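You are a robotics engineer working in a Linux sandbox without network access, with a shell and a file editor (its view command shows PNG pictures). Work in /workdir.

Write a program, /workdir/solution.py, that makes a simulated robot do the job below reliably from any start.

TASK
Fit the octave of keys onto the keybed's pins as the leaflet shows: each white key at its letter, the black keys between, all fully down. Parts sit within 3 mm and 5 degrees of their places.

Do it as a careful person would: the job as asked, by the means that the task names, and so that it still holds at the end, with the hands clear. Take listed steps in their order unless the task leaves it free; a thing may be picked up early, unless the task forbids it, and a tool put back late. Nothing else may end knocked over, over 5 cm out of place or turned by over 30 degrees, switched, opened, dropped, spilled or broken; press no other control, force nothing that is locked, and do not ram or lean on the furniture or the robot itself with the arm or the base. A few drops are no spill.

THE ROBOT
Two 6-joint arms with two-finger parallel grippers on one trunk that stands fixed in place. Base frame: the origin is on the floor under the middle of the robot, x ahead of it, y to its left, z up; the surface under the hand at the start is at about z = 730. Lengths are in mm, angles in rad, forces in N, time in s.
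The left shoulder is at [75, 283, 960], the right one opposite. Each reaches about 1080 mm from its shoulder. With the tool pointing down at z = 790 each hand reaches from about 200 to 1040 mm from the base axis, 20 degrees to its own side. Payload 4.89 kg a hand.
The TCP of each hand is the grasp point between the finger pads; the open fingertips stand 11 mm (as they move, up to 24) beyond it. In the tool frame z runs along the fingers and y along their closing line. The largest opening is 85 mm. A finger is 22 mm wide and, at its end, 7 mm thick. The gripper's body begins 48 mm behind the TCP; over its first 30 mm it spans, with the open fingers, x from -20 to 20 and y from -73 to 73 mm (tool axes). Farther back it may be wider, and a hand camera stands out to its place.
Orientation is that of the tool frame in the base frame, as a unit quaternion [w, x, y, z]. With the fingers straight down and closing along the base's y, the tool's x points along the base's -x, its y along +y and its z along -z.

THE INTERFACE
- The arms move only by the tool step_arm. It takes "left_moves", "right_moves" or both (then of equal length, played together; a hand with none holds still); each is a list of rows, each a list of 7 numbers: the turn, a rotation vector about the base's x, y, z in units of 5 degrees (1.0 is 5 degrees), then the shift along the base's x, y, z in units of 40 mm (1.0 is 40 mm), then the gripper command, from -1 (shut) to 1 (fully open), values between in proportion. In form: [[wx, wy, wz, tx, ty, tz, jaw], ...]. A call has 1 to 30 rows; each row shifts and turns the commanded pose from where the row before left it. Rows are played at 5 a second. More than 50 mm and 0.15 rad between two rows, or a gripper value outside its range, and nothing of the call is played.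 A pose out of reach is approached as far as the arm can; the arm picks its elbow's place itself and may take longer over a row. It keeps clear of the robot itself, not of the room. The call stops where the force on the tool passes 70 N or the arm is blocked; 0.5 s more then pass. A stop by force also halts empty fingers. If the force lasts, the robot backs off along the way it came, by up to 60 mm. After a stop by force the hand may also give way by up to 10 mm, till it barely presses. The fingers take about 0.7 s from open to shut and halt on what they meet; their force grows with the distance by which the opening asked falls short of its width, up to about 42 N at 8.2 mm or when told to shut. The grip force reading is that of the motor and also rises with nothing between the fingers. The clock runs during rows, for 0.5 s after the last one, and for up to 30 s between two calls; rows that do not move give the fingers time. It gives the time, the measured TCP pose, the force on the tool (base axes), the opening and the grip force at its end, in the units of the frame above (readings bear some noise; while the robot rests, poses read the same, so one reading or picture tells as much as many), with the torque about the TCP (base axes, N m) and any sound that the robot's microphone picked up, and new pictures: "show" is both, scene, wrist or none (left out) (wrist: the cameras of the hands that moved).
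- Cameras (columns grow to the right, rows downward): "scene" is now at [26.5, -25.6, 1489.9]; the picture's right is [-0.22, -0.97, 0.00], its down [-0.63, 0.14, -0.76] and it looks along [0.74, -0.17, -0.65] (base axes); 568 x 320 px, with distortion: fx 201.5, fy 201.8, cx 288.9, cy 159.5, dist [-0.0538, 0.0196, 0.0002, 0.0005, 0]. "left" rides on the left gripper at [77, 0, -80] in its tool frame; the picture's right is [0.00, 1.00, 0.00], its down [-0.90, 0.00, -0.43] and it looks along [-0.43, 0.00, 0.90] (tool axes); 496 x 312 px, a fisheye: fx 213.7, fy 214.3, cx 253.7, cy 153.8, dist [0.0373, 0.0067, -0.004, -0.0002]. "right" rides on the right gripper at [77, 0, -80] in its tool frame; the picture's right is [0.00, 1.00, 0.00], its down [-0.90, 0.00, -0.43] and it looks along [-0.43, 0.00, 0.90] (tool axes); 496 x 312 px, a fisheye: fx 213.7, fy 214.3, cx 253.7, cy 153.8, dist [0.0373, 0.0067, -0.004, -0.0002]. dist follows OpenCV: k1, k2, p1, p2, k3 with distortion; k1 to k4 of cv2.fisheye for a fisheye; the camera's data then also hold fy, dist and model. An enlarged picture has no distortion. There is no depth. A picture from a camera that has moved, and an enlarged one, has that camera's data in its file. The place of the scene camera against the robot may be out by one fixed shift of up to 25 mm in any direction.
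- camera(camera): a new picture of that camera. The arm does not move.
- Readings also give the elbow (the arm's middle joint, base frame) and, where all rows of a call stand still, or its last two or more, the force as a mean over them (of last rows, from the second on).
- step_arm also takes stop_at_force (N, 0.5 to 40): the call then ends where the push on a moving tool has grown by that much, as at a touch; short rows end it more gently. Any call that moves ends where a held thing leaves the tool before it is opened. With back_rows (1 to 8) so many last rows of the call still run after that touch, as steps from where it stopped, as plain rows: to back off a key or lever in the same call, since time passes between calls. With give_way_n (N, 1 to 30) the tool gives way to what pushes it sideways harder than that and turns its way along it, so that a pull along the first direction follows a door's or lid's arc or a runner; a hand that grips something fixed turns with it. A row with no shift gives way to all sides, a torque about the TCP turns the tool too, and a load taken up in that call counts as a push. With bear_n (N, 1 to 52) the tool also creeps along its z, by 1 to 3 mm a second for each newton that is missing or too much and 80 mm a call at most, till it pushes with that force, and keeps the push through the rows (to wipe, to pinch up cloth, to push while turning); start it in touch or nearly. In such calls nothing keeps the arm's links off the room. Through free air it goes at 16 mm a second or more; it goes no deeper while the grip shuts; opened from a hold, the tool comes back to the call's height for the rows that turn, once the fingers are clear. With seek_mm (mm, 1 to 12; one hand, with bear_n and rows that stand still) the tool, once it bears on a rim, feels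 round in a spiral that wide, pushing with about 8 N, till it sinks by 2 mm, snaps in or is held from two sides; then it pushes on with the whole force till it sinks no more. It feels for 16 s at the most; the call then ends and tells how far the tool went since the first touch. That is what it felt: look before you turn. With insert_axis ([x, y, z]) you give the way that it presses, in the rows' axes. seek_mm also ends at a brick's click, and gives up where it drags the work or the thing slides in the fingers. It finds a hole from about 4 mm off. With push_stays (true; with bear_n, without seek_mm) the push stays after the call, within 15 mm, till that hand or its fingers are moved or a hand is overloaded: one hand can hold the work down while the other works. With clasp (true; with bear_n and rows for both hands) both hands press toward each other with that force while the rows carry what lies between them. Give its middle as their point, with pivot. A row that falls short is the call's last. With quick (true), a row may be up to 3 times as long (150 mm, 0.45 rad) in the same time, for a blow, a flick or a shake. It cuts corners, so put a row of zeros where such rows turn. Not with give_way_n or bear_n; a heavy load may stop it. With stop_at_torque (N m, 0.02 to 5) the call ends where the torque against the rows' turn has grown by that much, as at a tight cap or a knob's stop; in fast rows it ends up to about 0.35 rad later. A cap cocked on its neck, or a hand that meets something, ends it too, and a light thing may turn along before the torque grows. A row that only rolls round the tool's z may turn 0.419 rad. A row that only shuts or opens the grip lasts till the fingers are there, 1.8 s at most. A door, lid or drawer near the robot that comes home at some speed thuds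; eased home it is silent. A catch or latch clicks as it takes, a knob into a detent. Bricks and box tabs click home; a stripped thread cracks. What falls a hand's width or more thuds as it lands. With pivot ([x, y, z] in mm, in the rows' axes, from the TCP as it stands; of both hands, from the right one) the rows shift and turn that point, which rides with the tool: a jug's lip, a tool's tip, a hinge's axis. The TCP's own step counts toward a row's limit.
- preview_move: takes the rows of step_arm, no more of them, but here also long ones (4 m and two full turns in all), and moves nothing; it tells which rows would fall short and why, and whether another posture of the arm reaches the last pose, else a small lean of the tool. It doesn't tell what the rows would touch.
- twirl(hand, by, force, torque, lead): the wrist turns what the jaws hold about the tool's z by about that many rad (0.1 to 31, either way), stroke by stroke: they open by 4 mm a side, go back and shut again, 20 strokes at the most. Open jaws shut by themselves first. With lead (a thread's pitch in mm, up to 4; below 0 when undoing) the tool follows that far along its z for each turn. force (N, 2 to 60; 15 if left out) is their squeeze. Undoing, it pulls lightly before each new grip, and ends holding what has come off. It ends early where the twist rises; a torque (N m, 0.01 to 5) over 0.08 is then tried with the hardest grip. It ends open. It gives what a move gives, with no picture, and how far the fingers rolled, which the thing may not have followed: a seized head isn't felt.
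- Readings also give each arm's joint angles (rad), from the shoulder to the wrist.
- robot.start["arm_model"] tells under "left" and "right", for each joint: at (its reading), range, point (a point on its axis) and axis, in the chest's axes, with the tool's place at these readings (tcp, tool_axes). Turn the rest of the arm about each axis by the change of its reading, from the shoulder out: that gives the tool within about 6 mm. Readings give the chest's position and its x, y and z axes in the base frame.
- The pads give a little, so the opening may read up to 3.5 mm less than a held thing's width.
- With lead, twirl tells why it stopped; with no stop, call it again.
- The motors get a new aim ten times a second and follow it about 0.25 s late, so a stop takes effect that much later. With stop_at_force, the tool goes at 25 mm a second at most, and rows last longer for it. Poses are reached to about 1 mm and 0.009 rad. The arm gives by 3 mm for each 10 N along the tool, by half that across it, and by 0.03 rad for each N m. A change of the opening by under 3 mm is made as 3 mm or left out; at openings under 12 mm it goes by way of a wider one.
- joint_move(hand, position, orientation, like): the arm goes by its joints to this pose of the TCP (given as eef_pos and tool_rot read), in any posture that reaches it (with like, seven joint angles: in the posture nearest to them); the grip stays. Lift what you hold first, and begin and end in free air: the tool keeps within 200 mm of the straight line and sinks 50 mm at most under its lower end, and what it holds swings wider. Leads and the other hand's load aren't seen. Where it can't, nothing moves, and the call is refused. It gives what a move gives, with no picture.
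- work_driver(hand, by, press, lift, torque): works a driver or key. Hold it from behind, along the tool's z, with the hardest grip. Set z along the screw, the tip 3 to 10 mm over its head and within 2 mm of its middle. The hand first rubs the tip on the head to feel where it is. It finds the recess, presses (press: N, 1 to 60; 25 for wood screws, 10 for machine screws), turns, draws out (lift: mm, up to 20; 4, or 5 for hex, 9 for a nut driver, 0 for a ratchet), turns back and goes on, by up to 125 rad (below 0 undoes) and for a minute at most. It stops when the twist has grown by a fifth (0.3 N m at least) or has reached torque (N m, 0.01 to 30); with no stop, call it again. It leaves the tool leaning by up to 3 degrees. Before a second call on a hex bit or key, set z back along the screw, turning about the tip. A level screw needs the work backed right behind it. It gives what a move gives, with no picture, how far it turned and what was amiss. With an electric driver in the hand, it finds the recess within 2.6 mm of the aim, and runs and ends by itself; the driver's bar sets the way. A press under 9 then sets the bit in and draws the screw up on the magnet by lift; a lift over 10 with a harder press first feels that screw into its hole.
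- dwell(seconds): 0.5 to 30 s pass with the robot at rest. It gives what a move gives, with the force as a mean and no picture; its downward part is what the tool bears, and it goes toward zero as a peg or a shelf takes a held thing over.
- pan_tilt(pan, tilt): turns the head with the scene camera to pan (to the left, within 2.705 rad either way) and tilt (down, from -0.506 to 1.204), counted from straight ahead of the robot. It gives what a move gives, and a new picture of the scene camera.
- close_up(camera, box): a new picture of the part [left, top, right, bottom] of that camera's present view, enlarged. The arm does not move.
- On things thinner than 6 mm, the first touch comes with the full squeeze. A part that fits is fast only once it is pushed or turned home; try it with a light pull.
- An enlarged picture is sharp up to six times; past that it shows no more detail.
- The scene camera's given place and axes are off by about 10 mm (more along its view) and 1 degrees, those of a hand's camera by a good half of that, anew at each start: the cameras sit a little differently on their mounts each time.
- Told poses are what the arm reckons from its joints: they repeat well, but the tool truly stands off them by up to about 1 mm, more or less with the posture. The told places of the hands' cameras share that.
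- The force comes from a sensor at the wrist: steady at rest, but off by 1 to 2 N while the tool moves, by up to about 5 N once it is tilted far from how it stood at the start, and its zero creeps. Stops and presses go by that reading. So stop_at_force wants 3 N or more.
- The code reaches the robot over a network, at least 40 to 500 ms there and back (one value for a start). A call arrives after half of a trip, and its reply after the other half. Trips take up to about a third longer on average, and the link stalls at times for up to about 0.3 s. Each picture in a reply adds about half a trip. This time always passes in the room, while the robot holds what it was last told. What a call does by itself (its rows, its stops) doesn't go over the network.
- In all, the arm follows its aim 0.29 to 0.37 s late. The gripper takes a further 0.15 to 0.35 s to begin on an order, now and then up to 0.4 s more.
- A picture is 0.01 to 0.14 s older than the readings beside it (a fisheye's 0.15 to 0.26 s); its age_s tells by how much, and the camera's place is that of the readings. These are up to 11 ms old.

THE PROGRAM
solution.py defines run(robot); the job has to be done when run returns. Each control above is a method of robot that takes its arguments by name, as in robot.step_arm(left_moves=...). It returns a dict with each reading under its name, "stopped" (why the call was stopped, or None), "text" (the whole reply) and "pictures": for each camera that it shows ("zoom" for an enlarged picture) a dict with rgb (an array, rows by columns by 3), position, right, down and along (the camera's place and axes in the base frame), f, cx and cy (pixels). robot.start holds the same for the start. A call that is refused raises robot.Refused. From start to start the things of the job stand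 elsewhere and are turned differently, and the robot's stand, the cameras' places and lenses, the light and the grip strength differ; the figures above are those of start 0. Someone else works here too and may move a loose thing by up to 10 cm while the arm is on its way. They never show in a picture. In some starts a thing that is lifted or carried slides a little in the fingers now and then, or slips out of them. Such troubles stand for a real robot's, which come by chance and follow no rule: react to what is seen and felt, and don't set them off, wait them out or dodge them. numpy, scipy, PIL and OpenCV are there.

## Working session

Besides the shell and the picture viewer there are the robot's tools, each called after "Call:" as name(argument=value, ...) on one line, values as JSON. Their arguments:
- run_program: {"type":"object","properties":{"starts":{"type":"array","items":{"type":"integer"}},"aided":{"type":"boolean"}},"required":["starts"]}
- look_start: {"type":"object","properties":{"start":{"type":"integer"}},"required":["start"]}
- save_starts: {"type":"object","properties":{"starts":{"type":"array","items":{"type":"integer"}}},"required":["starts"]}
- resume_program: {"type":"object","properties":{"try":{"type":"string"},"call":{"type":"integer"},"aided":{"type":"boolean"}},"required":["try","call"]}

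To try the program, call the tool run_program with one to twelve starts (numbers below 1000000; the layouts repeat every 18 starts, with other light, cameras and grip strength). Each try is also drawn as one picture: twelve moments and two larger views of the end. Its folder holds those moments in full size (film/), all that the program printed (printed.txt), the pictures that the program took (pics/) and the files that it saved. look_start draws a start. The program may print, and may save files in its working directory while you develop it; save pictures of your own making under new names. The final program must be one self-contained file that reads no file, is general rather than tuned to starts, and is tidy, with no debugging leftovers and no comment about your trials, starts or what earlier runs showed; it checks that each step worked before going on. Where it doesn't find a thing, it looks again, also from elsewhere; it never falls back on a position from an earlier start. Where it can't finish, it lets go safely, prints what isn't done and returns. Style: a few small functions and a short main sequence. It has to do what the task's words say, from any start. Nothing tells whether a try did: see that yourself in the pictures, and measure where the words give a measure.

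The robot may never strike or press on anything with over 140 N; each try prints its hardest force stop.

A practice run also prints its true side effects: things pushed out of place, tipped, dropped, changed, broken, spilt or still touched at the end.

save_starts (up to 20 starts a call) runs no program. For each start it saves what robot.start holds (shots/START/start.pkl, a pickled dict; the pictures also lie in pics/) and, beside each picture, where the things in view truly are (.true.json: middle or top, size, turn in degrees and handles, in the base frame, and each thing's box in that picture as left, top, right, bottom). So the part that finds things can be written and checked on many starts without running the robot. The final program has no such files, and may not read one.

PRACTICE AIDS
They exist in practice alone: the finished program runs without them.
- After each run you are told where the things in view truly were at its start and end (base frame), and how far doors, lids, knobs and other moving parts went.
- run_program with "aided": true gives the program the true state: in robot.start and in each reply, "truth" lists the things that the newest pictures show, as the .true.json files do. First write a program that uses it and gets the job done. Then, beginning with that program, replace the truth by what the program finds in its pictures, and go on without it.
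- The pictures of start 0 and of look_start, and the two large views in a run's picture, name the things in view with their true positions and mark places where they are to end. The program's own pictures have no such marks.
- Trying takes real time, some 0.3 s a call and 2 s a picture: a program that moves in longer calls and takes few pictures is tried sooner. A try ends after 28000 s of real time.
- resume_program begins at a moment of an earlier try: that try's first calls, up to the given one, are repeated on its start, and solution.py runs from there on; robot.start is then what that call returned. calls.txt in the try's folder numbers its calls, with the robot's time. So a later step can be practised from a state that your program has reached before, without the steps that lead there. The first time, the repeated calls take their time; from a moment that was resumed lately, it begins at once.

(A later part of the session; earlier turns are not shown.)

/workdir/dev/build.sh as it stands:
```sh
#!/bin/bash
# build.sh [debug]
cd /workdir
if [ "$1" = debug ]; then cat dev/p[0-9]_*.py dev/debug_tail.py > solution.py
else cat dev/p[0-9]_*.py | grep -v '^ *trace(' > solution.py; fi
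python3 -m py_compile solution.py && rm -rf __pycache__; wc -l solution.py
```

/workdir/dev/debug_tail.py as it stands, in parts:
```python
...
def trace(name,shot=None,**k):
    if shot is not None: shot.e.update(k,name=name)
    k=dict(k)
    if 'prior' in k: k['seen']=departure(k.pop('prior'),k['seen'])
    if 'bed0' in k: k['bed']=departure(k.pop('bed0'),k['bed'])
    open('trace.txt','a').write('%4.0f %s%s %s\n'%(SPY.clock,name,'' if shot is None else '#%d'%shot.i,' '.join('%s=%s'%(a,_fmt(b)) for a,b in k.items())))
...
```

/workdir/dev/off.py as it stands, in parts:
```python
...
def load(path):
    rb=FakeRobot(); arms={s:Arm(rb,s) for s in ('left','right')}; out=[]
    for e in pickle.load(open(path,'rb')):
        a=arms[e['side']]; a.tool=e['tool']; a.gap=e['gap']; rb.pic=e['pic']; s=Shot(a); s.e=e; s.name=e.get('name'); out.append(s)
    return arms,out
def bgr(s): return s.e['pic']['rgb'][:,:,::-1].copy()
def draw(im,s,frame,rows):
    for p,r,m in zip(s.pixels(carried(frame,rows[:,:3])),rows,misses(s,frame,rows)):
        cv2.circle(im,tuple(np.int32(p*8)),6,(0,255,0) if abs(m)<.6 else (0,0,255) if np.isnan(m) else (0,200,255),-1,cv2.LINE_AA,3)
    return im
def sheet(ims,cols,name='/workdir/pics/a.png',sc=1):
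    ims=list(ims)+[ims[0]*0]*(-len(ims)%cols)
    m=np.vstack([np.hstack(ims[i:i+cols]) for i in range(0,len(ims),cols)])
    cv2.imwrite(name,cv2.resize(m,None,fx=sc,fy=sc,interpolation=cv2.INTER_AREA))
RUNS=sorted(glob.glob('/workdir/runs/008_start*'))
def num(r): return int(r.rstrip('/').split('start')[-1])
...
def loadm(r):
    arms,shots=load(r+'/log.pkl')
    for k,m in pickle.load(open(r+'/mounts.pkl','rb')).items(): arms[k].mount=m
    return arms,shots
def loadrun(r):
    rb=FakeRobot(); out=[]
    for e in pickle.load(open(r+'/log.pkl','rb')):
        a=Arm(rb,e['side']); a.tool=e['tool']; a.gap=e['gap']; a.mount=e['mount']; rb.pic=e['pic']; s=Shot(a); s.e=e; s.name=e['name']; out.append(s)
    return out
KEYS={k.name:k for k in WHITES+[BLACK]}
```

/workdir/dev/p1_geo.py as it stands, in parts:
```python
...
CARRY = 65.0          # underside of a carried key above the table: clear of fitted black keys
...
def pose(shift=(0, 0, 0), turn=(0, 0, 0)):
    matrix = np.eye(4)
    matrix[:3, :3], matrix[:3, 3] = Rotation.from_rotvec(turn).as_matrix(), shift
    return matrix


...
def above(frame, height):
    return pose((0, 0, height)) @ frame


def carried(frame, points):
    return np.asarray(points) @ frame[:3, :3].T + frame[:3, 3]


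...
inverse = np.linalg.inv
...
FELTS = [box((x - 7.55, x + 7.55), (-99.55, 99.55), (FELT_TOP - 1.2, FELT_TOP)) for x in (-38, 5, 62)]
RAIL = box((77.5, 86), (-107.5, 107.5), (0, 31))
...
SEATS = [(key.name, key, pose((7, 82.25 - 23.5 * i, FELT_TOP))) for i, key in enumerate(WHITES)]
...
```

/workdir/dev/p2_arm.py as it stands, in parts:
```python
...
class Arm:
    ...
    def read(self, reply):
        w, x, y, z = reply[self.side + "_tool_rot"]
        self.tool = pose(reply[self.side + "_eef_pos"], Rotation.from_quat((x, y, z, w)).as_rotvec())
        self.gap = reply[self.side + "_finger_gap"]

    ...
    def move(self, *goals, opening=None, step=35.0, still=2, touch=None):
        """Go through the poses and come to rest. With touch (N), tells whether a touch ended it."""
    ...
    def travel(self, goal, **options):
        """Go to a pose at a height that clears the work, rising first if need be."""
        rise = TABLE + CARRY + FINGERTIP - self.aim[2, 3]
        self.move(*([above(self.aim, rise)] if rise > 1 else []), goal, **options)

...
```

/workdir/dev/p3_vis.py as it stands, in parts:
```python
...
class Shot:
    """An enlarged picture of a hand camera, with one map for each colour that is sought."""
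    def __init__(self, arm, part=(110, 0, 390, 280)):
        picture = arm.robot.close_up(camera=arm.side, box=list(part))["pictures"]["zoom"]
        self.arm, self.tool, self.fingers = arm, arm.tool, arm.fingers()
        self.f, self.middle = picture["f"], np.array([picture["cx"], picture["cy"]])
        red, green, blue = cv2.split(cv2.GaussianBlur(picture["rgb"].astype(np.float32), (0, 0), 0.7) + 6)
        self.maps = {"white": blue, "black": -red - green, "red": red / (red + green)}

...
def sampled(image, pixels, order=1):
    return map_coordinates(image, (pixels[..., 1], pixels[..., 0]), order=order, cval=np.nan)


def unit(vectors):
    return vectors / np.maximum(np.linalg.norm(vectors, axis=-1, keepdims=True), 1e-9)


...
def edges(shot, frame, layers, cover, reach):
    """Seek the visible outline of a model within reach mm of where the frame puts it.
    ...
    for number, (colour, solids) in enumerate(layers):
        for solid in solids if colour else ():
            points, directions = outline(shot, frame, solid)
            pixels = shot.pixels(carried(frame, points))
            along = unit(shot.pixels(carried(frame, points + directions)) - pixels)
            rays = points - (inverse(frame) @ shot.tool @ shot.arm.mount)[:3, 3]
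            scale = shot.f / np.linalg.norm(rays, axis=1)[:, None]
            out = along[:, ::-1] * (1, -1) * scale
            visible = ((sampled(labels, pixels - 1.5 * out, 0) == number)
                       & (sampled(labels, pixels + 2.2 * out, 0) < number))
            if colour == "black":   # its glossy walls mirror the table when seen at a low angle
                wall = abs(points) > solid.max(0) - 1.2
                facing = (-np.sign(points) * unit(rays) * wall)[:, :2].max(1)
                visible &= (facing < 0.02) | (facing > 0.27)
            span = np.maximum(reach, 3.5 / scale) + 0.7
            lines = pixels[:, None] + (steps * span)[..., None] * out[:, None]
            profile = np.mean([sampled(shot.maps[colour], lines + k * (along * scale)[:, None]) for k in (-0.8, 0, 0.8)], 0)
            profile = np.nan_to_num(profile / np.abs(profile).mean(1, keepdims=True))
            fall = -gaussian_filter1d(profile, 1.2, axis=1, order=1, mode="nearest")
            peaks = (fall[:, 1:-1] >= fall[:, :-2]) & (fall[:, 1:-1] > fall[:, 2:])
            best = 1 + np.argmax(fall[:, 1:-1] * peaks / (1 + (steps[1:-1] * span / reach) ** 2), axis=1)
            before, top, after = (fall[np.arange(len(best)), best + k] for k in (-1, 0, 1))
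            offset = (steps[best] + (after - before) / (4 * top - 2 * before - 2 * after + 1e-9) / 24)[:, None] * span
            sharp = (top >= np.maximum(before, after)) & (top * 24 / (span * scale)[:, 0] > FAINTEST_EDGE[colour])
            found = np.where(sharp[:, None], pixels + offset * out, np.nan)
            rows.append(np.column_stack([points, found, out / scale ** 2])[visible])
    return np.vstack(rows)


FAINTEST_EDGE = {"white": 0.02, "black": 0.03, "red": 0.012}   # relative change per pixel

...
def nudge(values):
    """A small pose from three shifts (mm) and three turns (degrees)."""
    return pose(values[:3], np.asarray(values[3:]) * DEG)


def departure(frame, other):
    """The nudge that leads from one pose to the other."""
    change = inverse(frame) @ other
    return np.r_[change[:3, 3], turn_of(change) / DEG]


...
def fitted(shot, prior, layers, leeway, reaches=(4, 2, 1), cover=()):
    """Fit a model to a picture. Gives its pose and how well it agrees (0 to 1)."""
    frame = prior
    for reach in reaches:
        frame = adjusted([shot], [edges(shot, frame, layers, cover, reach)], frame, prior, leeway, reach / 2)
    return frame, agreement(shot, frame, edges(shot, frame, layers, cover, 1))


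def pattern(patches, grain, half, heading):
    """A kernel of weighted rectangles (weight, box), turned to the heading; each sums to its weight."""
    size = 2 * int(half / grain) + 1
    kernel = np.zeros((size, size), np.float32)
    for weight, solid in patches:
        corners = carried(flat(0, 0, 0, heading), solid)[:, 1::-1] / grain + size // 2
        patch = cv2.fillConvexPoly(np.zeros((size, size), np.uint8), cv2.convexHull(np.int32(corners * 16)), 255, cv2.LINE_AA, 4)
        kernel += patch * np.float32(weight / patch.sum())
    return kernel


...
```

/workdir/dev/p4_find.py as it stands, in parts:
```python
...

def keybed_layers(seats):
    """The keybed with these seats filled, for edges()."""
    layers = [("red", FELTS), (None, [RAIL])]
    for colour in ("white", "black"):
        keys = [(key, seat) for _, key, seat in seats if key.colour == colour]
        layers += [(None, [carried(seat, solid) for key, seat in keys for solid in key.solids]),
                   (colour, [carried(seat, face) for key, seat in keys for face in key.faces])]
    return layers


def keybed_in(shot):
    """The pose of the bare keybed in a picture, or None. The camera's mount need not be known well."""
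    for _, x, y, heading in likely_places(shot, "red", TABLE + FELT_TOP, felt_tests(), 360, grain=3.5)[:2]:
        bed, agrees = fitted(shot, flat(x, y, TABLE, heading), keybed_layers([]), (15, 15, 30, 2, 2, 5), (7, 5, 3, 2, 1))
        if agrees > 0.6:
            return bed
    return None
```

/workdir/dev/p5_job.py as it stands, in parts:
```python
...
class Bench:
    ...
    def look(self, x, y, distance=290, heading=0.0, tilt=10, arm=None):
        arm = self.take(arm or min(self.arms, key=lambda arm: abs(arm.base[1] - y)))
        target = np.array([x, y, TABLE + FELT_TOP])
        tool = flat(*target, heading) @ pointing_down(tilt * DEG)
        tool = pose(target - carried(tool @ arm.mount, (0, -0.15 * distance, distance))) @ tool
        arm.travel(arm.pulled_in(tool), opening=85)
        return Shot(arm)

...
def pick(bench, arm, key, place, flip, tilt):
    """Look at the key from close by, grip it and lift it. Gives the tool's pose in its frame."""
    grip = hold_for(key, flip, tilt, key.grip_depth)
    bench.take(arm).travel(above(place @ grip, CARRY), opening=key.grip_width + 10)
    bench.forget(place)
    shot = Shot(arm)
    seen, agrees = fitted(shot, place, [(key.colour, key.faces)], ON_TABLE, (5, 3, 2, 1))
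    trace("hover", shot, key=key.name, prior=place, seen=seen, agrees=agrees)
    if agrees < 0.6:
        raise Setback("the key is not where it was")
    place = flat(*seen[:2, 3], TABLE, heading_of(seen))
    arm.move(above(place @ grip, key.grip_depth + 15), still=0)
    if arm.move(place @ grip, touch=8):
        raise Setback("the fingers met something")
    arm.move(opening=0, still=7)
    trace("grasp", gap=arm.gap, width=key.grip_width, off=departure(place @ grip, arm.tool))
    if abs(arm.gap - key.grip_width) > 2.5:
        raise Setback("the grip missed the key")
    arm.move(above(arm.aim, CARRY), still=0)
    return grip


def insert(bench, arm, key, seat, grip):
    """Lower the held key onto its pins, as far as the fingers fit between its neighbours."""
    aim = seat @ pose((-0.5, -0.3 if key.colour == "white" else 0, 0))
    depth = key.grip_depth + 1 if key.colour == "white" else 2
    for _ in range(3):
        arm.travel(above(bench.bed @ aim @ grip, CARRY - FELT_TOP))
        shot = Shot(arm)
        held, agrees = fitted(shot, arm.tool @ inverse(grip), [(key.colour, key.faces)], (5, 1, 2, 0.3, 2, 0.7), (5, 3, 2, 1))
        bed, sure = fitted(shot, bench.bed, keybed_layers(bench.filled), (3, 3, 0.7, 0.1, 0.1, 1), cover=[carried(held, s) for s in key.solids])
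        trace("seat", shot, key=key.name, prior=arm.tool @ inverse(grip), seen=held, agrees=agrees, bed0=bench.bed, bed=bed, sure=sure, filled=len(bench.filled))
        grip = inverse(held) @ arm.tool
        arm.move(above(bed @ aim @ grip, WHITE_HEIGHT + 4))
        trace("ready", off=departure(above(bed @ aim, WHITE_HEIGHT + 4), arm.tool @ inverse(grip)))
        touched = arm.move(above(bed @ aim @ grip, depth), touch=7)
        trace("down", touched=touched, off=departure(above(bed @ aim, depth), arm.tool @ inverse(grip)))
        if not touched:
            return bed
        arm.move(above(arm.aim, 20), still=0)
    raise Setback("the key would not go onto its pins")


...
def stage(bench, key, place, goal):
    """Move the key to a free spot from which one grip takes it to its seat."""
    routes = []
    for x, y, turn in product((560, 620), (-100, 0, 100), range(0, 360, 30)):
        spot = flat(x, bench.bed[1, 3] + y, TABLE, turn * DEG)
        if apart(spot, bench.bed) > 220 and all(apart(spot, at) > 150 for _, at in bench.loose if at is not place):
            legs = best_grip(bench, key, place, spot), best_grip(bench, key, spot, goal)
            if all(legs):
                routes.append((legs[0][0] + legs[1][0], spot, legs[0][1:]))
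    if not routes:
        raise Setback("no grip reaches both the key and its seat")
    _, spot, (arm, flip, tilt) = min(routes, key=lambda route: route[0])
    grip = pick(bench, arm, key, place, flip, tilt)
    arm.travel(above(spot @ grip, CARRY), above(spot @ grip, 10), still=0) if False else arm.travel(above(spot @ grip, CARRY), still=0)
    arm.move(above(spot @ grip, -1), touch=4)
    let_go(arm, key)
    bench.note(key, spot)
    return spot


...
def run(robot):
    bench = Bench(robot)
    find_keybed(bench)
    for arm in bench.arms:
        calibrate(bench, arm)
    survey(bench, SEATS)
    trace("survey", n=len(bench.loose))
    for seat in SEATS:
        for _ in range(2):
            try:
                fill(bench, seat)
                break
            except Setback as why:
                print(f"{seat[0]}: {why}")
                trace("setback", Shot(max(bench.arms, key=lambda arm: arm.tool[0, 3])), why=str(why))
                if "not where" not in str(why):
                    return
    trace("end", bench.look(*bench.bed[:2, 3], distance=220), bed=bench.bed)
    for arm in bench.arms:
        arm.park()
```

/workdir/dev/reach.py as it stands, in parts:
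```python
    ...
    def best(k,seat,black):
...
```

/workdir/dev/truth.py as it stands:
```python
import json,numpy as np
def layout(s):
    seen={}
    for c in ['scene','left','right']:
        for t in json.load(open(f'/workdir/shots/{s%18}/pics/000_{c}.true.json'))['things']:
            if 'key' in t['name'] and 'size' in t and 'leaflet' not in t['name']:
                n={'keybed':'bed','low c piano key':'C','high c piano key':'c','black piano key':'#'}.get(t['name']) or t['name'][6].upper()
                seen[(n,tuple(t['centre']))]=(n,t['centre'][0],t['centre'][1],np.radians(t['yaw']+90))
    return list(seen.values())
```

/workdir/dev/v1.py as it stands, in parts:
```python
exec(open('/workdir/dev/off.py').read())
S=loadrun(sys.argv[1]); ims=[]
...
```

View /workdir/pics/a.png

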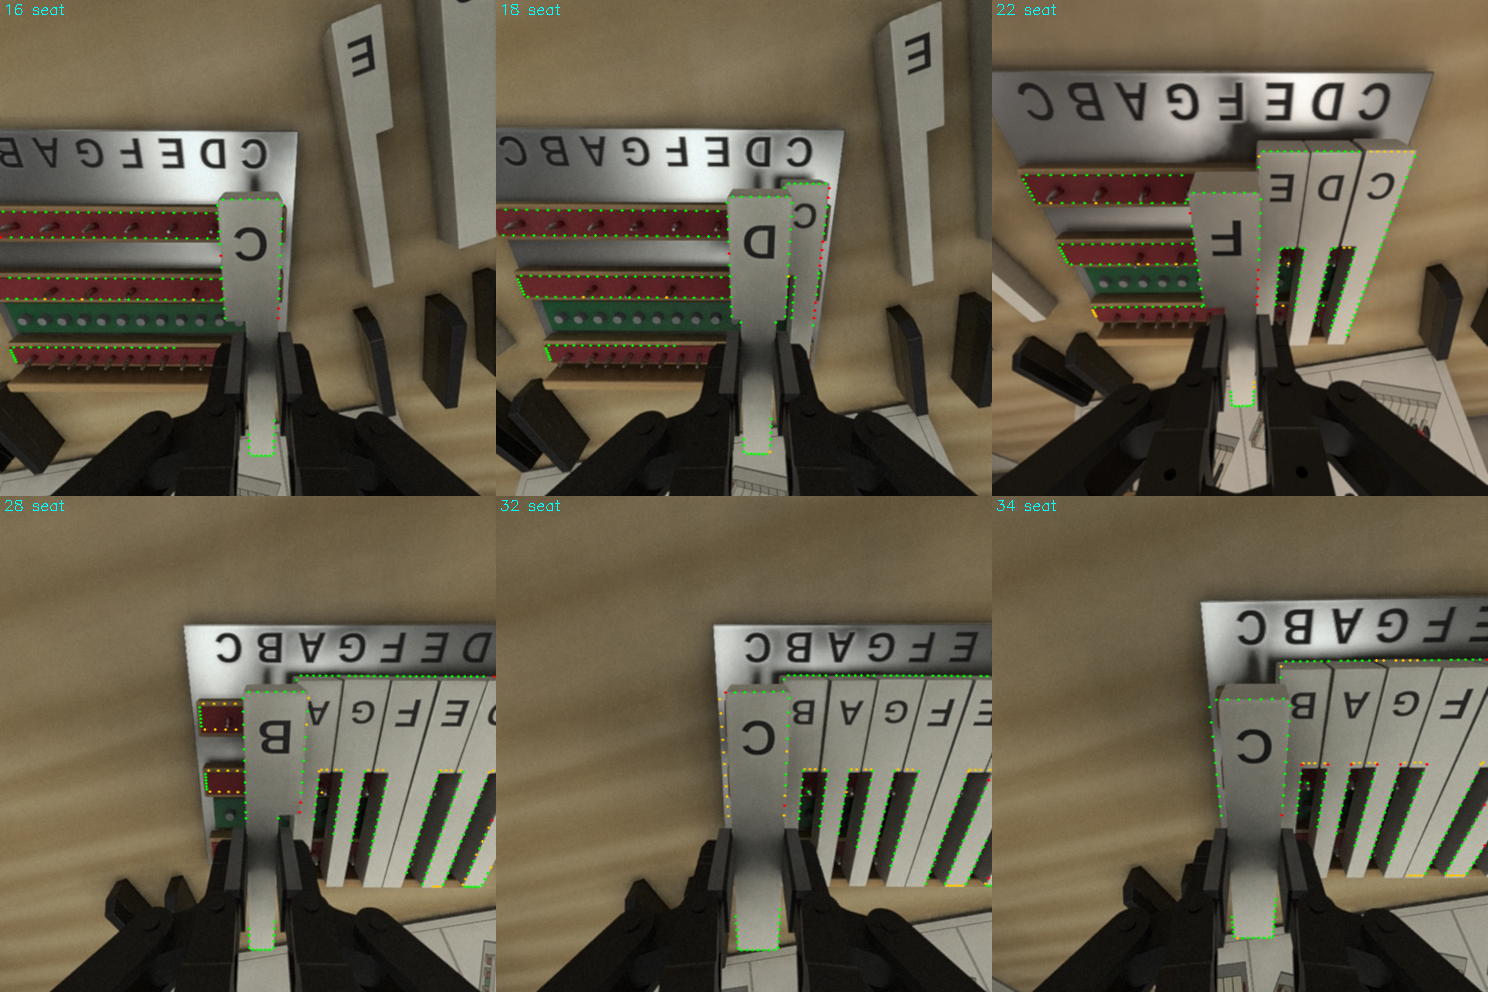

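```bash
cd /workdir; python3 - <<'EOF'
s=open('dev/p3_vis.py').read()
s=s.replace('''self.maps = {"white": blue, "black": -red - green, "red": red / (red + green)}''','''self.maps = {"white": blue, "black": -red - green, "red": red / (red + green), "any": blue}''')
s=s.replace('''            peaks = (fall''','''            fall = abs(fall) if colour == "any" else fall
            peaks = (fall''')
s=s.replace('''FAINTEST_EDGE = {"white": 0.02, "black": 0.03, "red": 0.012}''','''FAINTEST_EDGE = {"white": 0.02, "black": 0.03, "red": 0.012, "any": 0.012}''')
s=s.replace("sampled(labels, pixels - 1.5 * out, 0)","sampled(labels, pixels - 0.8 * out, 0)")
s=s.replace('''def pattern(''','''def refitted(shot, prior, layers, leeway, offsets, cover=()):
    """Fit a model amid clutter: search closely, from each offset (a nudge) of the prior, and keep the best."""
    fits = [fitted(shot, prior @ nudge(offset), layers, leeway, (1.2, 0.8), cover) for offset in offsets]
    return max(fits, key=lambda fit: fit[1] - 0.01 * np.linalg.norm(departure(prior, fit[0])))


def pattern(''')
open('dev/p3_vis.py','w').write(s)
s=open('dev/p4_find.py').read()
a=s.index('def keybed_layers'); b=s.index('def keybed_in')
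s=s[:a]+'''def key_layers(keys):
    """Keys (kind, pose) for edges(), against any background."""
    def parts(colour, part):
        return [carried(at, solid) for key, at in keys if key.colour == colour for solid in getattr(key, part)]
    return [("any", parts("white", "solids")), ("any", parts("white", "faces")), ("black", parts("black", "solids"))]


def keybed_layers(seats):
    """The keybed with these seats filled, for edges()."""
    return [("red", FELTS), (None, [RAIL])] + key_layers([seat[1:] for seat in seats])


'''+s[b:]
open('dev/p4_find.py','w').write(s)
s=open('dev/p3_vis.py').read()
s=s.replace('''                wall = abs(points) > solid.max(0) - 1.2
                facing = (-np.sign(points) * unit(rays) * wall)[:, :2].max(1)
''','''                outward = points - (solid.min(0) + solid.max(0)) / 2
                wall = abs(outward) > np.ptp(solid, axis=0) / 2 - 1.2
                facing = (-np.sign(outward) * unit(rays) * wall)[:, :2].max(1)
''')
open('dev/p3_vis.py','w').write(s)
EOF
cat > dev/t10.py <<'EOF'
exec(open('/workdir/dev/off.py').read())
ims=[]
for r in sys.argv[1:]:
  for i,s in enumerate(loadrun(r)):
    e=s.e
    if s.name!='seat': continue
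    k=KEYS[e['key']]; t=time.time(); lay=key_layers([(k,np.eye(4))])
    h,q=refitted(s,e['prior'],lay,(3,.7,1,.2,.7,.5),[(x,0,0,0,0,0) for x in range(-8,9,2)])
    cov=[carried(h,x) for x in k.solids]; bl=keybed_layers(SEATS[:e['filled']])
    b,qb=refitted(s,e['bed0'],bl,(2,2,.5,.1,.1,.7),[(x,y,0,0,0,0) for x in (-2,0,2) for y in (-1,1)],cov)
    print(i,k.name,departure(e['prior'],h),'%.2f'%q,departure(e['bed0'],b),'%.2f'%qb,'%.1fs'%(time.time()-t))
    im=draw(draw(bgr(s),s,h,edges(s,h,lay,(),1)),s,b,edges(s,b,bl,cov,1)); ims.append(im)
sheet([ims[i] for i in (1,3,6,9,10,11)],3)
EOF
python3 dev/t10.py runs/009_start0
```

```text
16 C [ 1.68  0.02 -0.36 -0.   -0.09 -0.11] 0.98 [ 0.22  0.46  0.25  0.03 -0.01 -0.49] 0.67 0.3s
18 D [ 0.51  0.1  -0.24  0.01  0.35 -0.4 ] 0.98 [ 0.47  0.28  0.43  0.01  0.02 -0.35] 0.94 0.4s
20 E [ 0.04  0.09 -0.52  0.01  0.27 -0.19] 0.95 [-0.    0.13  0.59  0.03  0.04 -0.12] 0.96 0.5s
22 F [ 0.37 -0.66 -0.43  0.01  0.08 -0.05] 0.94 [0.14 0.13 0.21 0.13 0.06 0.02] 0.94 0.6s
24 G [-0.32  0.12  0.15 -0.    0.18 -0.22] 0.98 [ 1.08 -0.04  0.67  0.09  0.   -0.55] 0.91 0.7s
26 A [ 0.37 -0.56 -0.27  0.02  0.29  0.19] 0.89 [ 0.34 -0.22  0.58  0.18 -0.02 -0.17] 0.92 0.8s
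28 B [ 0.36  0.11 -0.34  0.01  0.21 -0.16] 0.98 [ 1.14  0.    0.07  0.01  0.04 -0.4 ] 0.95 0.9s
29 B [-0.04 -0.03 -0.24  0.01  0.19 -0.08] 0.98 [ 0.86 -0.01  0.19  0.01  0.08 -0.43] 0.89 0.9s
30 B [ 0.09 -0.01 -0.15  0.   -0.08 -0.05] 0.98 [ 1.07  0.09  0.37  0.01  0.07 -0.57] 0.92 0.9s
32 C (high) [ 0.24  0.09 -0.06 -0.01  0.33  0.03] 0.98 [ 1.19  0.22 -0.1   0.04  0.06 -0.54] 0.87 1.0s
33 C (high) [ 0.73  0.46 -0.17 -0.02 -0.21 -0.48] 0.89 [ 1.49  0.28 -0.07  0.01  0.07 -0.52] 0.90 1.0s
34 C (high) [-8.09 -0.48  0.06  0.03  0.61 -0.05] 0.89 [ 1.64  0.35 -0.1  -0.    0.08 -0.51] 0.88 1.0s
```

```bash
cd /workdir; python3 - <<'EOF'
s=open('dev/p5_job.py').read()
s=s.replace('''        held, agrees = fitted(shot, arm.tool @ inverse(grip), [(key.colour, key.faces)], (5, 1, 2, 0.3, 2, 0.7), (5, 3, 2, 1))
        bed, sure = fitted(shot, bench.bed, keybed_layers(bench.filled), (3, 3, 0.7, 0.1, 0.1, 1), cover=[carried(held, s) for s in key.solids])
''','''        held, agrees = refitted(shot, arm.tool @ inverse(grip), key_layers([(key, pose())]), (3, 0.7, 1, 0.2, 0.7, 0.5),
                                [(x, 0, 0, 0, 0, 0) for x in range(-8, 9, 2)])
        bed, sure = refitted(shot, bench.bed, keybed_layers(bench.filled), (2, 2, 0.5, 0.1, 0.1, 0.7),
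                             [(x, y, 0, 0, 0, 0) for x in (-2, 0, 2) for y in (-1, 1)], [carried(held, s) for s in key.solids])
''')
s=s.replace('''    arm.move(above(arm.aim, CARRY), still=0)
    return grip''','''    grip = inverse(place) @ arm.tool
    arm.move(above(arm.aim, CARRY), still=0)
    return grip''')
s=s.replace('''    arm.travel(above(spot @ grip, CARRY), above(spot @ grip, 10), still=0) if False else arm.travel(above(spot @ grip, CARRY), still=0)
''','''    arm.travel(above(spot @ grip, CARRY), still=0)
''')
s=s.replace('''                trace("setback", Shot(max(bench.arms, key=lambda arm: arm.tool[0, 3])), why=str(why))
                if "not where" not in str(why):
                    return
''','''                arm = max(bench.arms, key=lambda arm: arm.tool[0, 3])
                trace("setback", Shot(arm), why=str(why), gap=arm.gap, at=arm.tool[:3, 3])
                if "not where" not in str(why):
                    trace("after", bench.look(*arm.tool[:2, 3], distance=260, arm=arm))
                    return
''')
open('dev/p5_job.py','w').write(s)
EOF
dev/build.sh debug
```

```text
759 solution.py
```

Call:
run_program(starts=[0,1,2,3,4,5])

```text
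start 0: the program ran to its end; ended at 232 s after 120 calls; force stops 0; side effects: none; picture: runs/010_start0/film.png
truly, at the start (base frame, mm): keybed middle [807.0, 118.0, 746.0], turned -106.0 degrees; low c piano key middle [722.0, -82.0, 740.0], turned -88.0 degrees; white d piano key middle [780.0, 382.0, 740.0], turned -90.0 degrees; white e piano key middle [783.0, 280.0, 740.0], turned -87.0 degrees; white f piano key middle [806.0, -196.0, 740.0], turned -86.0 degrees; white g piano key middle [826.0, 434.0, 740.0], turned -98.0 degrees; white a piano key middle [800.0, -138.0, 740.0], turned -97.0 degrees; white b piano key middle [763.0, -36.0, 740.0], turned -90.0 degrees; high c piano key middle [770.0, 330.0, 740.0], turned -84.0 degrees; black piano key middle [914.0, 359.0, 746.0], turned -84.0 degrees; black piano key middle [926.0, 320.0, 746.0], turned -92.0 degrees; black piano key middle [923.0, 270.0, 746.0], turned -87.0 degrees; black piano key middle [916.0, -44.0, 746.0], turned -91.0 degrees; black piano key middle [907.0, -87.0, 746.0], turned -82.0 degrees; green jack plug middle [654.0, -340.0, 737.0], turned -90.0 degrees; green jack plug middle [654.0, -380.0, 737.0], turned -90.0 degrees
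truly, at the end (base frame, mm): keybed middle [807.0, 118.0, 746.0], turned -106.0 degrees; low c piano key middle [837.0, 195.0, 759.0], turned -105.0 degrees; white d piano key middle [830.0, 173.0, 759.0], turned -106.0 degrees; white e piano key middle [824.0, 151.0, 759.0], turned -106.0 degrees; white f piano key middle [818.0, 128.0, 759.0], turned -106.0 degrees; white g piano key middle [811.0, 105.0, 759.0], turned -106.0 degrees; white a piano key middle [800.0, -141.0, 740.0], turned -98.0 degrees; white b piano key middle [763.0, -36.0, 740.0], turned -90.0 degrees; high c piano key middle [770.0, 330.0, 740.0], turned -84.0 degrees; black piano key middle [914.0, 359.0, 746.0], turned -84.0 degrees; black piano key middle [926.0, 320.0, 746.0], turned -92.0 degrees; black piano key middle [923.0, 270.0, 746.0], turned -87.0 degrees; black piano key middle [916.0, -44.0, 746.0], turned -91.0 degrees; black piano key middle [907.0, -87.0, 746.0], turned -82.0 degrees; green jack plug middle [654.0, -340.0, 737.0], turned -90.0 degrees; green jack plug middle [654.0, -380.0, 737.0], turned -90.0 degrees
   STOPPED stopped in row 2 (right hand): the held thing left the tool; the commanded pose is now the measured one
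A: stopped in row 2 (right hand): the held thing left the tool; the commanded pose is now the measured one

start 1: the program ran to its end; ended at 140 s after 73 calls; force stops 0; side effects: none; picture: runs/010_start1/film.png
truly, at the start (base frame, mm): keybed middle [788.0, 69.0, 746.0], turned -82.0 degrees; low c piano key middle [756.0, -131.0, 740.0], turned -95.0 degrees; white d piano key middle [742.0, 324.0, 740.0], turned -91.0 degrees; white e piano key middle [786.0, 223.0, 740.0], turned -87.0 degrees; white f piano key middle [790.0, -289.0, 740.0], turned -70.0 degrees; white g piano key middle [826.0, 379.0, 740.0], turned -104.0 degrees; white a piano key middle [674.0, -200.0, 740.0], turned -91.0 degrees; white b piano key middle [763.0, -86.0, 740.0], turned -90.0 degrees; high c piano key middle [785.0, 272.0, 740.0], turned -94.0 degrees; black piano key middle [957.0, 349.0, 746.0], turned -102.0 degrees; black piano key middle [933.0, 285.0, 746.0], turned -97.0 degrees; black piano key middle [930.0, 215.0, 746.0], turned -97.0 degrees; black piano key middle [862.0, -173.0, 746.0], turned -90.0 degrees; black piano key middle [907.0, -127.0, 746.0], turned -97.0 degrees; green patchbay lead middle [532.0, -410.0, 733.0]; green jack plug middle [654.0, -390.0, 737.0], turned -90.0 degrees
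truly, at the end (base frame, mm): keybed middle [788.0, 69.0, 746.0], turned -82.0 degrees; low c piano key middle [784.0, 152.0, 759.0], turned -82.0 degrees; white d piano key middle [787.0, 128.0, 759.0], turned -82.0 degrees; white e piano key middle [799.0, 192.0, 744.0], turned -82.0 degrees; white f piano key middle [790.0, -289.0, 740.0], turned -70.0 degrees; white g piano key middle [826.0, 379.0, 740.0], turned -104.0 degrees; white a piano key middle [674.0, -200.0, 740.0], turned -91.0 degrees; white b piano key middle [763.0, -86.0, 740.0], turned -90.0 degrees; high c piano key middle [785.0, 272.0, 740.0], turned -94.0 degrees; black piano key middle [957.0, 349.0, 746.0], turned -102.0 degrees; black piano key middle [933.0, 285.0, 746.0], turned -97.0 degrees; black piano key middle [930.0, 215.0, 746.0], turned -97.0 degrees; black piano key middle [862.0, -173.0, 746.0], turned -90.0 degrees; black piano key middle [907.0, -127.0, 746.0], turned -97.0 degrees; green patchbay lead middle [532.0, -410.0, 733.0]; red patchbay lead middle [524.0, -490.0, 733.0]
   STOPPED stopped in row 1 (left hand): the held thing left the tool; the commanded pose is now the measured one
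E: stopped in row 1 (left hand): the held thing left the tool; the commanded pose is now the measured one

start 2: the program ran to its end; ended at 126 s after 54 calls; force stops 0; side effects: none; picture: runs/010_start2/film.png
truly, at the start (base frame, mm): keybed middle [840.0, 63.0, 746.0], turned -81.0 degrees; low c piano key middle [649.0, -33.0, 740.0], turned -87.0 degrees; white d piano key middle [769.0, 328.0, 740.0], turned -91.0 degrees; white e piano key middle [675.0, 224.0, 740.0], turned -102.0 degrees; white f piano key middle [841.0, -284.0, 740.0], turned -85.0 degrees; white g piano key middle [704.0, 383.0, 740.0], turned -100.0 degrees; white a piano key middle [785.0, -190.0, 740.0], turned -98.0 degrees; white b piano key middle [714.0, -85.0, 740.0], turned -91.0 degrees; high c piano key middle [731.0, 284.0, 740.0], turned -92.0 degrees; black piano key middle [809.0, 239.0, 746.0], turned -85.0 degrees; black piano key middle [924.0, 271.0, 746.0], turned -95.0 degrees; black piano key middle [921.0, 227.0, 746.0], turned -86.0 degrees; black piano key middle [893.0, -116.0, 746.0], turned -92.0 degrees; black piano key middle [929.0, -184.0, 746.0], turned -95.0 degrees; green jack plug middle [654.0, -390.0, 737.0], turned -90.0 degrees; green jack plug middle [654.0, -430.0, 737.0], turned -90.0 degrees
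truly, at the end (base frame, mm): keybed middle [840.0, 63.0, 746.0], turned -81.0 degrees; low c piano key middle [834.0, 145.0, 759.0], turned -81.0 degrees; white d piano key middle [855.0, 343.0, 740.0], turned -87.0 degrees; white e piano key middle [675.0, 224.0, 740.0], turned -102.0 degrees; white f piano key middle [841.0, -284.0, 740.0], turned -85.0 degrees; white g piano key middle [704.0, 383.0, 740.0], turned -100.0 degrees; white a piano key middle [785.0, -190.0, 740.0], turned -98.0 degrees; white b piano key middle [714.0, -85.0, 740.0], turned -91.0 degrees; high c piano key middle [731.0, 284.0, 740.0], turned -92.0 degrees; black piano key middle [809.0, 239.0, 746.0], turned -85.0 degrees; black piano key middle [924.0, 271.0, 746.0], turned -95.0 degrees; black piano key middle [921.0, 227.0, 746.0], turned -86.0 degrees; black piano key middle [893.0, -116.0, 746.0], turned -92.0 degrees; black piano key middle [929.0, -184.0, 746.0], turned -95.0 degrees; green patchbay lead middle [532.0, -410.0, 733.0]; envelope module middle [758.0, 475.0, 753.0], turned -89.0 degrees
D: the grip missed the key

start 3: the program ran to its end; ended at 140 s after 58 calls; force stops 0; side effects: none; picture: runs/010_start3/film.png
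truly, at the start (base frame, mm): keybed middle [791.0, 83.0, 746.0], turned 90.0 degrees; low c piano key middle [727.0, -147.0, 740.0], turned -91.0 degrees; white d piano key middle [727.0, 328.0, 740.0], turned -84.0 degrees; white e piano key middle [773.0, 223.0, 740.0], turned -93.0 degrees; white f piano key middle [725.0, -279.0, 740.0], turned -76.0 degrees; white g piano key middle [765.0, 398.0, 740.0], turned -94.0 degrees; white a piano key middle [808.0, -194.0, 740.0], turned -94.0 degrees; white b piano key middle [766.0, -95.0, 740.0], turned -99.0 degrees; high c piano key middle [767.0, 277.0, 740.0], turned -85.0 degrees; black piano key middle [932.0, 343.0, 746.0], turned -77.0 degrees; black piano key middle [929.0, 278.0, 746.0], turned -77.0 degrees; black piano key middle [927.0, 226.0, 746.0], turned -105.0 degrees; black piano key middle [919.0, -57.0, 746.0], turned -97.0 degrees; black piano key middle [921.0, -111.0, 746.0], turned -69.0 degrees; envelope module middle [758.0, 475.0, 753.0], turned -89.0 degrees; green jack plug middle [654.0, -390.0, 737.0], turned -90.0 degrees
truly, at the end (base frame, mm): keybed middle [791.0, 83.0, 746.0], turned 90.0 degrees; low c piano key middle [785.0, 1.0, 759.0], turned 90.0 degrees; white d piano key middle [644.0, 314.0, 740.0], turned -82.0 degrees; white e piano key middle [773.0, 223.0, 740.0], turned -93.0 degrees; white f piano key middle [725.0, -279.0, 740.0], turned -76.0 degrees; white g piano key middle [765.0, 398.0, 740.0], turned -94.0 degrees; white a piano key middle [808.0, -194.0, 740.0], turned -94.0 degrees; white b piano key middle [766.0, -95.0, 740.0], turned -99.0 degrees; high c piano key middle [767.0, 277.0, 740.0], turned -85.0 degrees; black piano key middle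 [932.0, 343.0, 746.0], turned -77.0 degrees; black piano key middle [929.0, 278.0, 746.0], turned -77.0 degrees; black piano key middle [927.0, 226.0, 746.0], turned -105.0 degrees; black piano key middle [919.0, -57.0, 746.0], turned -97.0 degrees; black piano key middle [921.0, -111.0, 746.0], turned -69.0 degrees; green patchbay lead middle [532.0, -410.0, 733.0]; envelope module middle [758.0, 475.0, 753.0], turned -89.0 degrees
D: the grip missed the key

start 4: the program crashed; ended at 40 s after 17 calls; force stops 0; side effects: none; picture: runs/010_start4/film.png
truly, at the start (base frame, mm): keybed middle [873.0, 66.0, 746.0], turned -94.0 degrees; low c piano key middle [787.0, -136.0, 740.0], turned -92.0 degrees; white d piano key middle [785.0, 321.0, 740.0], turned -91.0 degrees; white e piano key middle [654.0, 162.0, 740.0], turned 68.0 degrees; white f piano key middle [772.0, -285.0, 740.0], turned -62.0 degrees; white g piano key middle [702.0, 414.0, 740.0], turned -91.0 degrees; white a piano key middle [733.0, -197.0, 740.0], turned -93.0 degrees; white b piano key middle [669.0, -25.0, 740.0], turned -99.0 degrees; high c piano key middle [772.0, 278.0, 740.0], turned -89.0 degrees; black piano key middle [935.0, 372.0, 746.0], turned -126.0 degrees; black piano key middle [934.0, 286.0, 746.0], turned -90.0 degrees; black piano key middle [896.0, 234.0, 746.0], turned -92.0 degrees; black piano key middle [900.0, -81.0, 746.0], turned -94.0 degrees; black piano key middle [941.0, -176.0, 746.0], turned -84.0 degrees; green jack plug middle [654.0, -390.0, 737.0], turned -90.0 degrees; green patchbay lead middle [532.0, -410.0, 733.0]
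truly, at the end (base frame, mm): keybed middle [873.0, 66.0, 746.0], turned -94.0 degrees; low c piano key middle [787.0, -136.0, 740.0], turned -92.0 degrees; white d piano key middle [785.0, 321.0, 740.0], turned -91.0 degrees; white e piano key middle [654.0, 162.0, 740.0], turned 68.0 degrees; white f piano key middle [772.0, -285.0, 740.0], turned -62.0 degrees; white g piano key middle [702.0, 414.0, 740.0], turned -91.0 degrees; white a piano key middle [733.0, -197.0, 740.0], turned -93.0 degrees; white b piano key middle [669.0, -25.0, 740.0], turned -99.0 degrees; high c piano key middle [772.0, 278.0, 740.0], turned -89.0 degrees; black piano key middle [935.0, 372.0, 746.0], turned -126.0 degrees; black piano key middle [934.0, 286.0, 746.0], turned -90.0 degrees; black piano key middle [896.0, 234.0, 746.0], turned -92.0 degrees; black piano key middle [900.0, -81.0, 746.0], turned -94.0 degrees; black piano key middle [941.0, -176.0, 746.0], turned -84.0 degrees; green patchbay lead middle [532.0, -410.0, 733.0]; red patchbay lead middle [524.0, -489.0, 733.0]
Traceback (most recent call last):
  File "solution.py", line 758, in run
    try: _run(SPY)
         ~~~~^^^^^
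  File "solution.py", line 708, in run
    find_keybed(bench)
    ~~~~~~~~~~~^^^^^^^
  File "solution.py", line 534, in find_keybed
    raise Setback("the keybed is not to be seen")
<run_path>.Setback: the keybed is not to be seen

start 5: the program ran to its end; ended at 447 s after 249 calls; force stops 0; side effects: none; picture: runs/010_start5/film.png
truly, at the start (base frame, mm): keybed middle [812.0, 70.0, 746.0], turned -90.0 degrees; low c piano key middle [775.0, -139.0, 740.0], turned -81.0 degrees; white d piano key middle [704.0, 336.0, 740.0], turned -87.0 degrees; white e piano key middle [735.0, 225.0, 740.0], turned -84.0 degrees; white f piano key middle [802.0, -267.0, 740.0], turned -56.0 degrees; white g piano key middle [686.0, 392.0, 740.0], turned -93.0 degrees; white a piano key middle [798.0, -191.0, 740.0], turned -90.0 degrees; white b piano key middle [787.0, -83.0, 740.0], turned -90.0 degrees; high c piano key middle [728.0, 286.0, 740.0], turned -90.0 degrees; black piano key middle [954.0, 358.0, 746.0], turned -111.0 degrees; black piano key middle [912.0, 289.0, 746.0], turned -103.0 degrees; black piano key middle [866.0, 239.0, 746.0], turned -73.0 degrees; black piano key middle [923.0, -73.0, 746.0], turned -79.0 degrees; black piano key middle [917.0, -127.0, 746.0], turned -102.0 degrees; green jack plug middle [654.0, -390.0, 737.0], turned -90.0 degrees; green patchbay lead middle [532.0, -410.0, 733.0]
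truly, at the end (base frame, mm): keybed middle [812.0, 70.0, 746.0], turned -90.0 degrees; low c piano key middle [820.0, 152.0, 759.0], turned -90.0 degrees; white d piano key middle [819.0, 128.0, 759.0], turned -90.0 degrees; white e piano key middle [819.0, 106.0, 759.0], turned -90.0 degrees; white f piano key middle [819.0, 82.0, 759.0], turned -90.0 degrees; white g piano key middle [819.0, 58.0, 759.0], turned -90.0 degrees; white a piano key middle [819.0, 35.0, 759.0], turned -90.0 degrees; white b piano key middle [819.0, 11.0, 759.0], turned -90.0 degrees; high c piano key middle [819.0, -12.0, 759.0], turned -90.0 degrees; black piano key middle [845.0, 72.0, 765.0], turned -90.0 degrees; black piano key middle [845.0, 114.0, 765.0], turned -90.0 degrees; black piano key middle [846.0, 143.0, 765.0], turned -90.0 degrees; black piano key middle [845.0, 21.0, 765.0], turned -90.0 degrees; black piano key middle [845.0, 47.0, 765.0], turned -90.0 degrees; green patchbay lead middle [532.0, -410.0, 733.0]; red patchbay lead middle [524.0, -490.0, 733.0]
F: the key is not where it was
```

```bash
cd /workdir; for s in 0 1 2 3; do echo == $s; tail -n 7 runs/010_start$s/trace.txt; done; echo; grep -v -e ready -e grasp -e plan runs/010_start5/trace.txt; cat > dev/v2.py <<'EOF'
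exec(open('/workdir/dev/off.py').read())
ims=[]
for a in sys.argv[2:]:
    r,idx=a.split(':'); S=pickle.load(open('/workdir/runs/'+r+'/log.pkl','rb'))
    for i in map(int,idx.split(',')):
        im=S[i]['pic']['rgb'][:,:,::-1].copy(); cv2.putText(im,'%s %d %s'%(r,i%len(S),S[i]['name']),(3,14),0,.5,(255,255,0),1); ims.append(im)
sheet(ims,int(sys.argv[1]),sc=min(1,3/int(sys.argv[1])))
EOF
python3 dev/v2.py 4 010_start0:-2,-1 010_start1:-2,-1 010_start2:-2,-1 010_start3:-2,-1 010_start4:0,1,2,3
```

```text
== 0
 206 down touched=False off=[0.3 0.4 -0.2 -0.2 -0.1 -0.2]
 215 press proud=-0.31
 215 plan seat=A arm=right flip=0 tilt=0.00
 222 hover#25 key=A seen=[0.9 -0.7 -0.0 -0.0 0.0 0.0] agrees=0.99
 228 grasp gap=12.30 width=12.25 off=[-0.2 -0.7 0.3 -0.3 0.1 -0.3]
 230 setback#26 why=stopped in row 2 (right hand): the held thing left the tool; the commanded pose is now the measured one gap=0.00 at=[800.2 -140.2 830.9]
 232 after#27 
== 1
 119 down touched=False off=[-0.6 0.2 0.6 0.1 0.2 -0.2]
 128 press proud=-1.37
 128 plan seat=E arm=left flip=0 tilt=0.00
 130 hover#19 key=E seen=[0.9 0.9 0.8 -0.0 -0.0 0.1] agrees=0.99
 136 grasp gap=13.50 width=13.55 off=[-0.3 0.1 0.1 -0.2 -0.4 -0.1]
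 137 setback#20 why=stopped in row 1 (left hand): the held thing left the tool; the commanded pose is now the measured one gap=0.00 at=[786.4 210.1 831.0]
 139 after#21 
== 2
 102 down touched=False off=[0.1 -0.1 0.3 0.1 0.2 -0.1]
 112 press proud=-1.09
 112 plan seat=D arm=left flip=0 tilt=0.00
 114 hover#16 key=D seen=[-1.4 -0.1 1.4 0.0 -0.0 -0.1] agrees=0.99
 122 grasp gap=0.00 width=14.70 off=[-0.2 0.7 0.5 -0.2 0.1 0.2]
 122 setback#17 why=the grip missed the key gap=0.00 at=[768.5 329.5 766.0]
 125 after#18 
== 3
 111 down touched=False off=[0.1 -0.4 0.2 0.1 -0.0 -0.1]
 121 press proud=0.34
 121 plan seat=D arm=left flip=0 tilt=0.00
 130 hover#17 key=D seen=[0.1 -0.0 -0.3 -0.0 -0.0 -0.1] agrees=0.99
 137 grasp gap=0.00 width=14.70 off=[0.1 -0.0 -0.4 -0.4 0.2 0.1]
 137 setback#18 why=the grip missed the key gap=0.00 at=[727.3 328.4 766.9]
 140 after#19 

  77 survey n=13
  83 hover#16 key=C seen=[-1.0 0.6 1.1 0.0 -0.0 0.5] agrees=0.96
  93 seat#17 key=C seen=[2.1 -0.0 0.0 0.0 0.1 -0.1] agrees=0.94 bed=[0.4 1.6 -0.1 -0.0 0.0 0.4] sure=0.94 filled=0
  96 down touched=False off=[0.1 0.0 -0.0 -0.3 -0.1 -0.2]
 105 press proud=-0.38
 108 hover#18 key=D seen=[-0.4 0.1 0.4 -0.0 -0.0 0.1] agrees=0.99
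 117 seat#19 key=D seen=[-0.3 0.3 0.1 -0.0 -0.3 0.1] agrees=0.94 bed=[0.9 0.8 -0.7 0.1 0.0 0.6] sure=0.95 filled=1
 120 down touched=False off=[0.0 -0.1 0.1 -0.2 -0.2 -0.2]
 129 press proud=-0.08
 131 hover#20 key=E seen=[0.1 0.5 0.5 -0.0 -0.0 -0.1] agrees=0.99
 140 seat#21 key=E seen=[0.3 0.3 0.2 0.0 0.2 -0.0] agrees=0.92 bed=[0.5 0.6 -0.5 0.0 0.0 0.6] sure=0.98 filled=2
 144 down touched=False off=[0.4 -0.1 -0.2 -0.1 -0.1 0.3]
 152 press proud=-0.29
 159 hover#22 key=F seen=[-1.2 -0.6 0.9 0.0 -0.0 -0.1] agrees=0.54
 159 setback#23 why=the key is not where it was gap=23.20 at=[797.4 -264.5 832.0]
 165 hover#25 key=F seen=[-0.8 -2.2 1.4 0.0 -0.0 0.0] agrees=0.80
 175 seat#26 key=F seen=[3.4 -0.8 0.3 0.0 0.1 -0.4] agrees=0.98 bed=[0.3 -0.2 -0.3 0.0 0.0 0.0] sure=0.96 filled=3
 179 down touched=False off=[0.3 -0.7 0.6 -0.3 0.1 0.2]
 187 press proud=-0.69
 194 hover#27 key=G seen=[-0.2 0.7 0.1 0.0 0.0 -0.1] agrees=0.96
 205 seat#28 key=G seen=[0.7 -0.1 0.1 0.0 0.2 -0.0] agrees=0.91 bed=[0.6 0.4 -0.5 -0.0 -0.1 0.6] sure=0.93 filled=4
 209 down touched=False off=[0.6 -0.1 -0.2 -0.2 0.0 -0.2]
 217 press proud=-0.39
 225 hover#29 key=A seen=[1.4 -0.4 0.0 -0.0 0.0 -0.0] agrees=0.99
 234 seat#30 key=A seen=[-0.2 0.3 0.4 -0.0 0.3 -0.0] agrees=0.96 bed=[0.5 -0.3 -0.1 -0.0 0.0 0.1] sure=0.92 filled=5
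 238 down touched=False off=[0.3 0.2 0.3 0.1 -0.1 -0.2]
 247 press proud=-1.06
 249 hover#31 key=B seen=[-0.6 -0.0 0.6 -0.0 -0.0 0.2] agrees=0.91
 258 seat#32 key=B seen=[1.6 -0.3 0.3 -0.0 0.2 -0.3] agrees=0.98 bed=[0.7 -0.2 0.1 -0.0 0.0 0.1] sure=0.94 filled=6
 262 down touched=False off=[-0.1 -0.1 0.1 0.1 -0.2 -0.1]
 271 press proud=-1.63
 278 hover#33 key=C (high) seen=[-0.5 0.5 0.3 -0.0 -0.0 -0.1] agrees=0.99
 288 seat#34 key=C (high) seen=[-0.4 0.0 0.6 0.0 -0.3 0.1] agrees=0.90 bed=[0.5 0.7 -0.8 -0.0 -0.0 0.4] sure=0.90 filled=7
 292 down touched=False off=[0.3 0.4 -0.1 0.2 0.1 0.0]
 300 press proud=-0.02
 303 hover#35 key=black seen=[1.1 1.0 -0.5 0.0 -0.0 0.0] agrees=0.97
 312 seat#36 key=black seen=[-0.6 -0.5 -0.6 0.0 0.0 0.1] agrees=0.96 bed=[0.8 0.9 -0.6 0.0 -0.0 0.5] sure=0.95 filled=8
 317 down touched=False off=[0.4 0.0 0.1 -0.2 -0.1 0.1]
 325 press proud=-0.33
 327 hover#37 key=black seen=[1.0 0.3 -0.6 -0.0 0.0 0.4] agrees=0.97
 336 seat#38 key=black seen=[-0.2 -0.1 -0.2 -0.0 0.0 0.2] agrees=0.96 bed=[1.2 0.6 -0.8 0.0 -0.1 0.9] sure=0.95 filled=9
 341 down touched=False off=[0.2 0.1 0.2 0.2 -0.1 -0.2]
 349 press proud=0.03
 352 hover#39 key=black seen=[0.1 -0.2 -0.4 -0.0 0.0 0.3] agrees=0.96
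 362 seat#40 key=black seen=[0.1 -0.1 -0.1 -0.0 -0.0 0.2] agrees=0.96 bed=[0.9 0.8 -0.8 0.0 -0.1 0.5] sure=0.77 filled=10
 366 down touched=False off=[0.1 -0.1 0.3 -0.0 0.1 -0.2]
 375 press proud=0.01
 382 hover#41 key=black seen=[1.0 -0.5 -0.4 -0.0 0.0 -0.7] agrees=0.91
 392 seat#42 key=black seen=[-1.2 0.3 -0.3 0.0 0.1 -0.3] agrees=0.37 bed=[0.5 -0.2 -0.7 0.1 0.0 0.2] sure=0.67 filled=11
 397 down touched=False off=[1.0 0.4 0.2 -0.0 -0.3 0.1]
 405 press proud=-0.56
 407 hover#43 key=black seen=[-1.2 -1.2 0.4 -0.0 -0.0 -0.2] agrees=0.96
 416 seat#44 key=black seen=[-5.8 -0.3 -0.1 0.0 -0.0 -0.2] agrees=0.52 bed=[-0.0 -0.1 -0.3 0.0 -0.0 0.3] sure=0.60 filled=12
 420 down touched=True off=[0.1 -0.1 10.3 0.1 0.1 -0.1]
 423 seat#45 key=black seen=[4.1 -0.2 0.9 -0.0 -0.4 -0.2] agrees=0.84 bed=[0.2 0.1 -0.3 0.0 0.0 0.3] sure=0.60 filled=12
 427 down touched=False off=[-0.3 -0.2 -0.0 0.0 -0.2 -0.2]
 436 press proud=-0.90
 444 end#46 bed=[1.0 0.0 -0.0 812.6 -0.0 1.0 0.0 70.0 0.0 -0.0 1.0 730.7 0.0 0.0 0.0 1.0]
```

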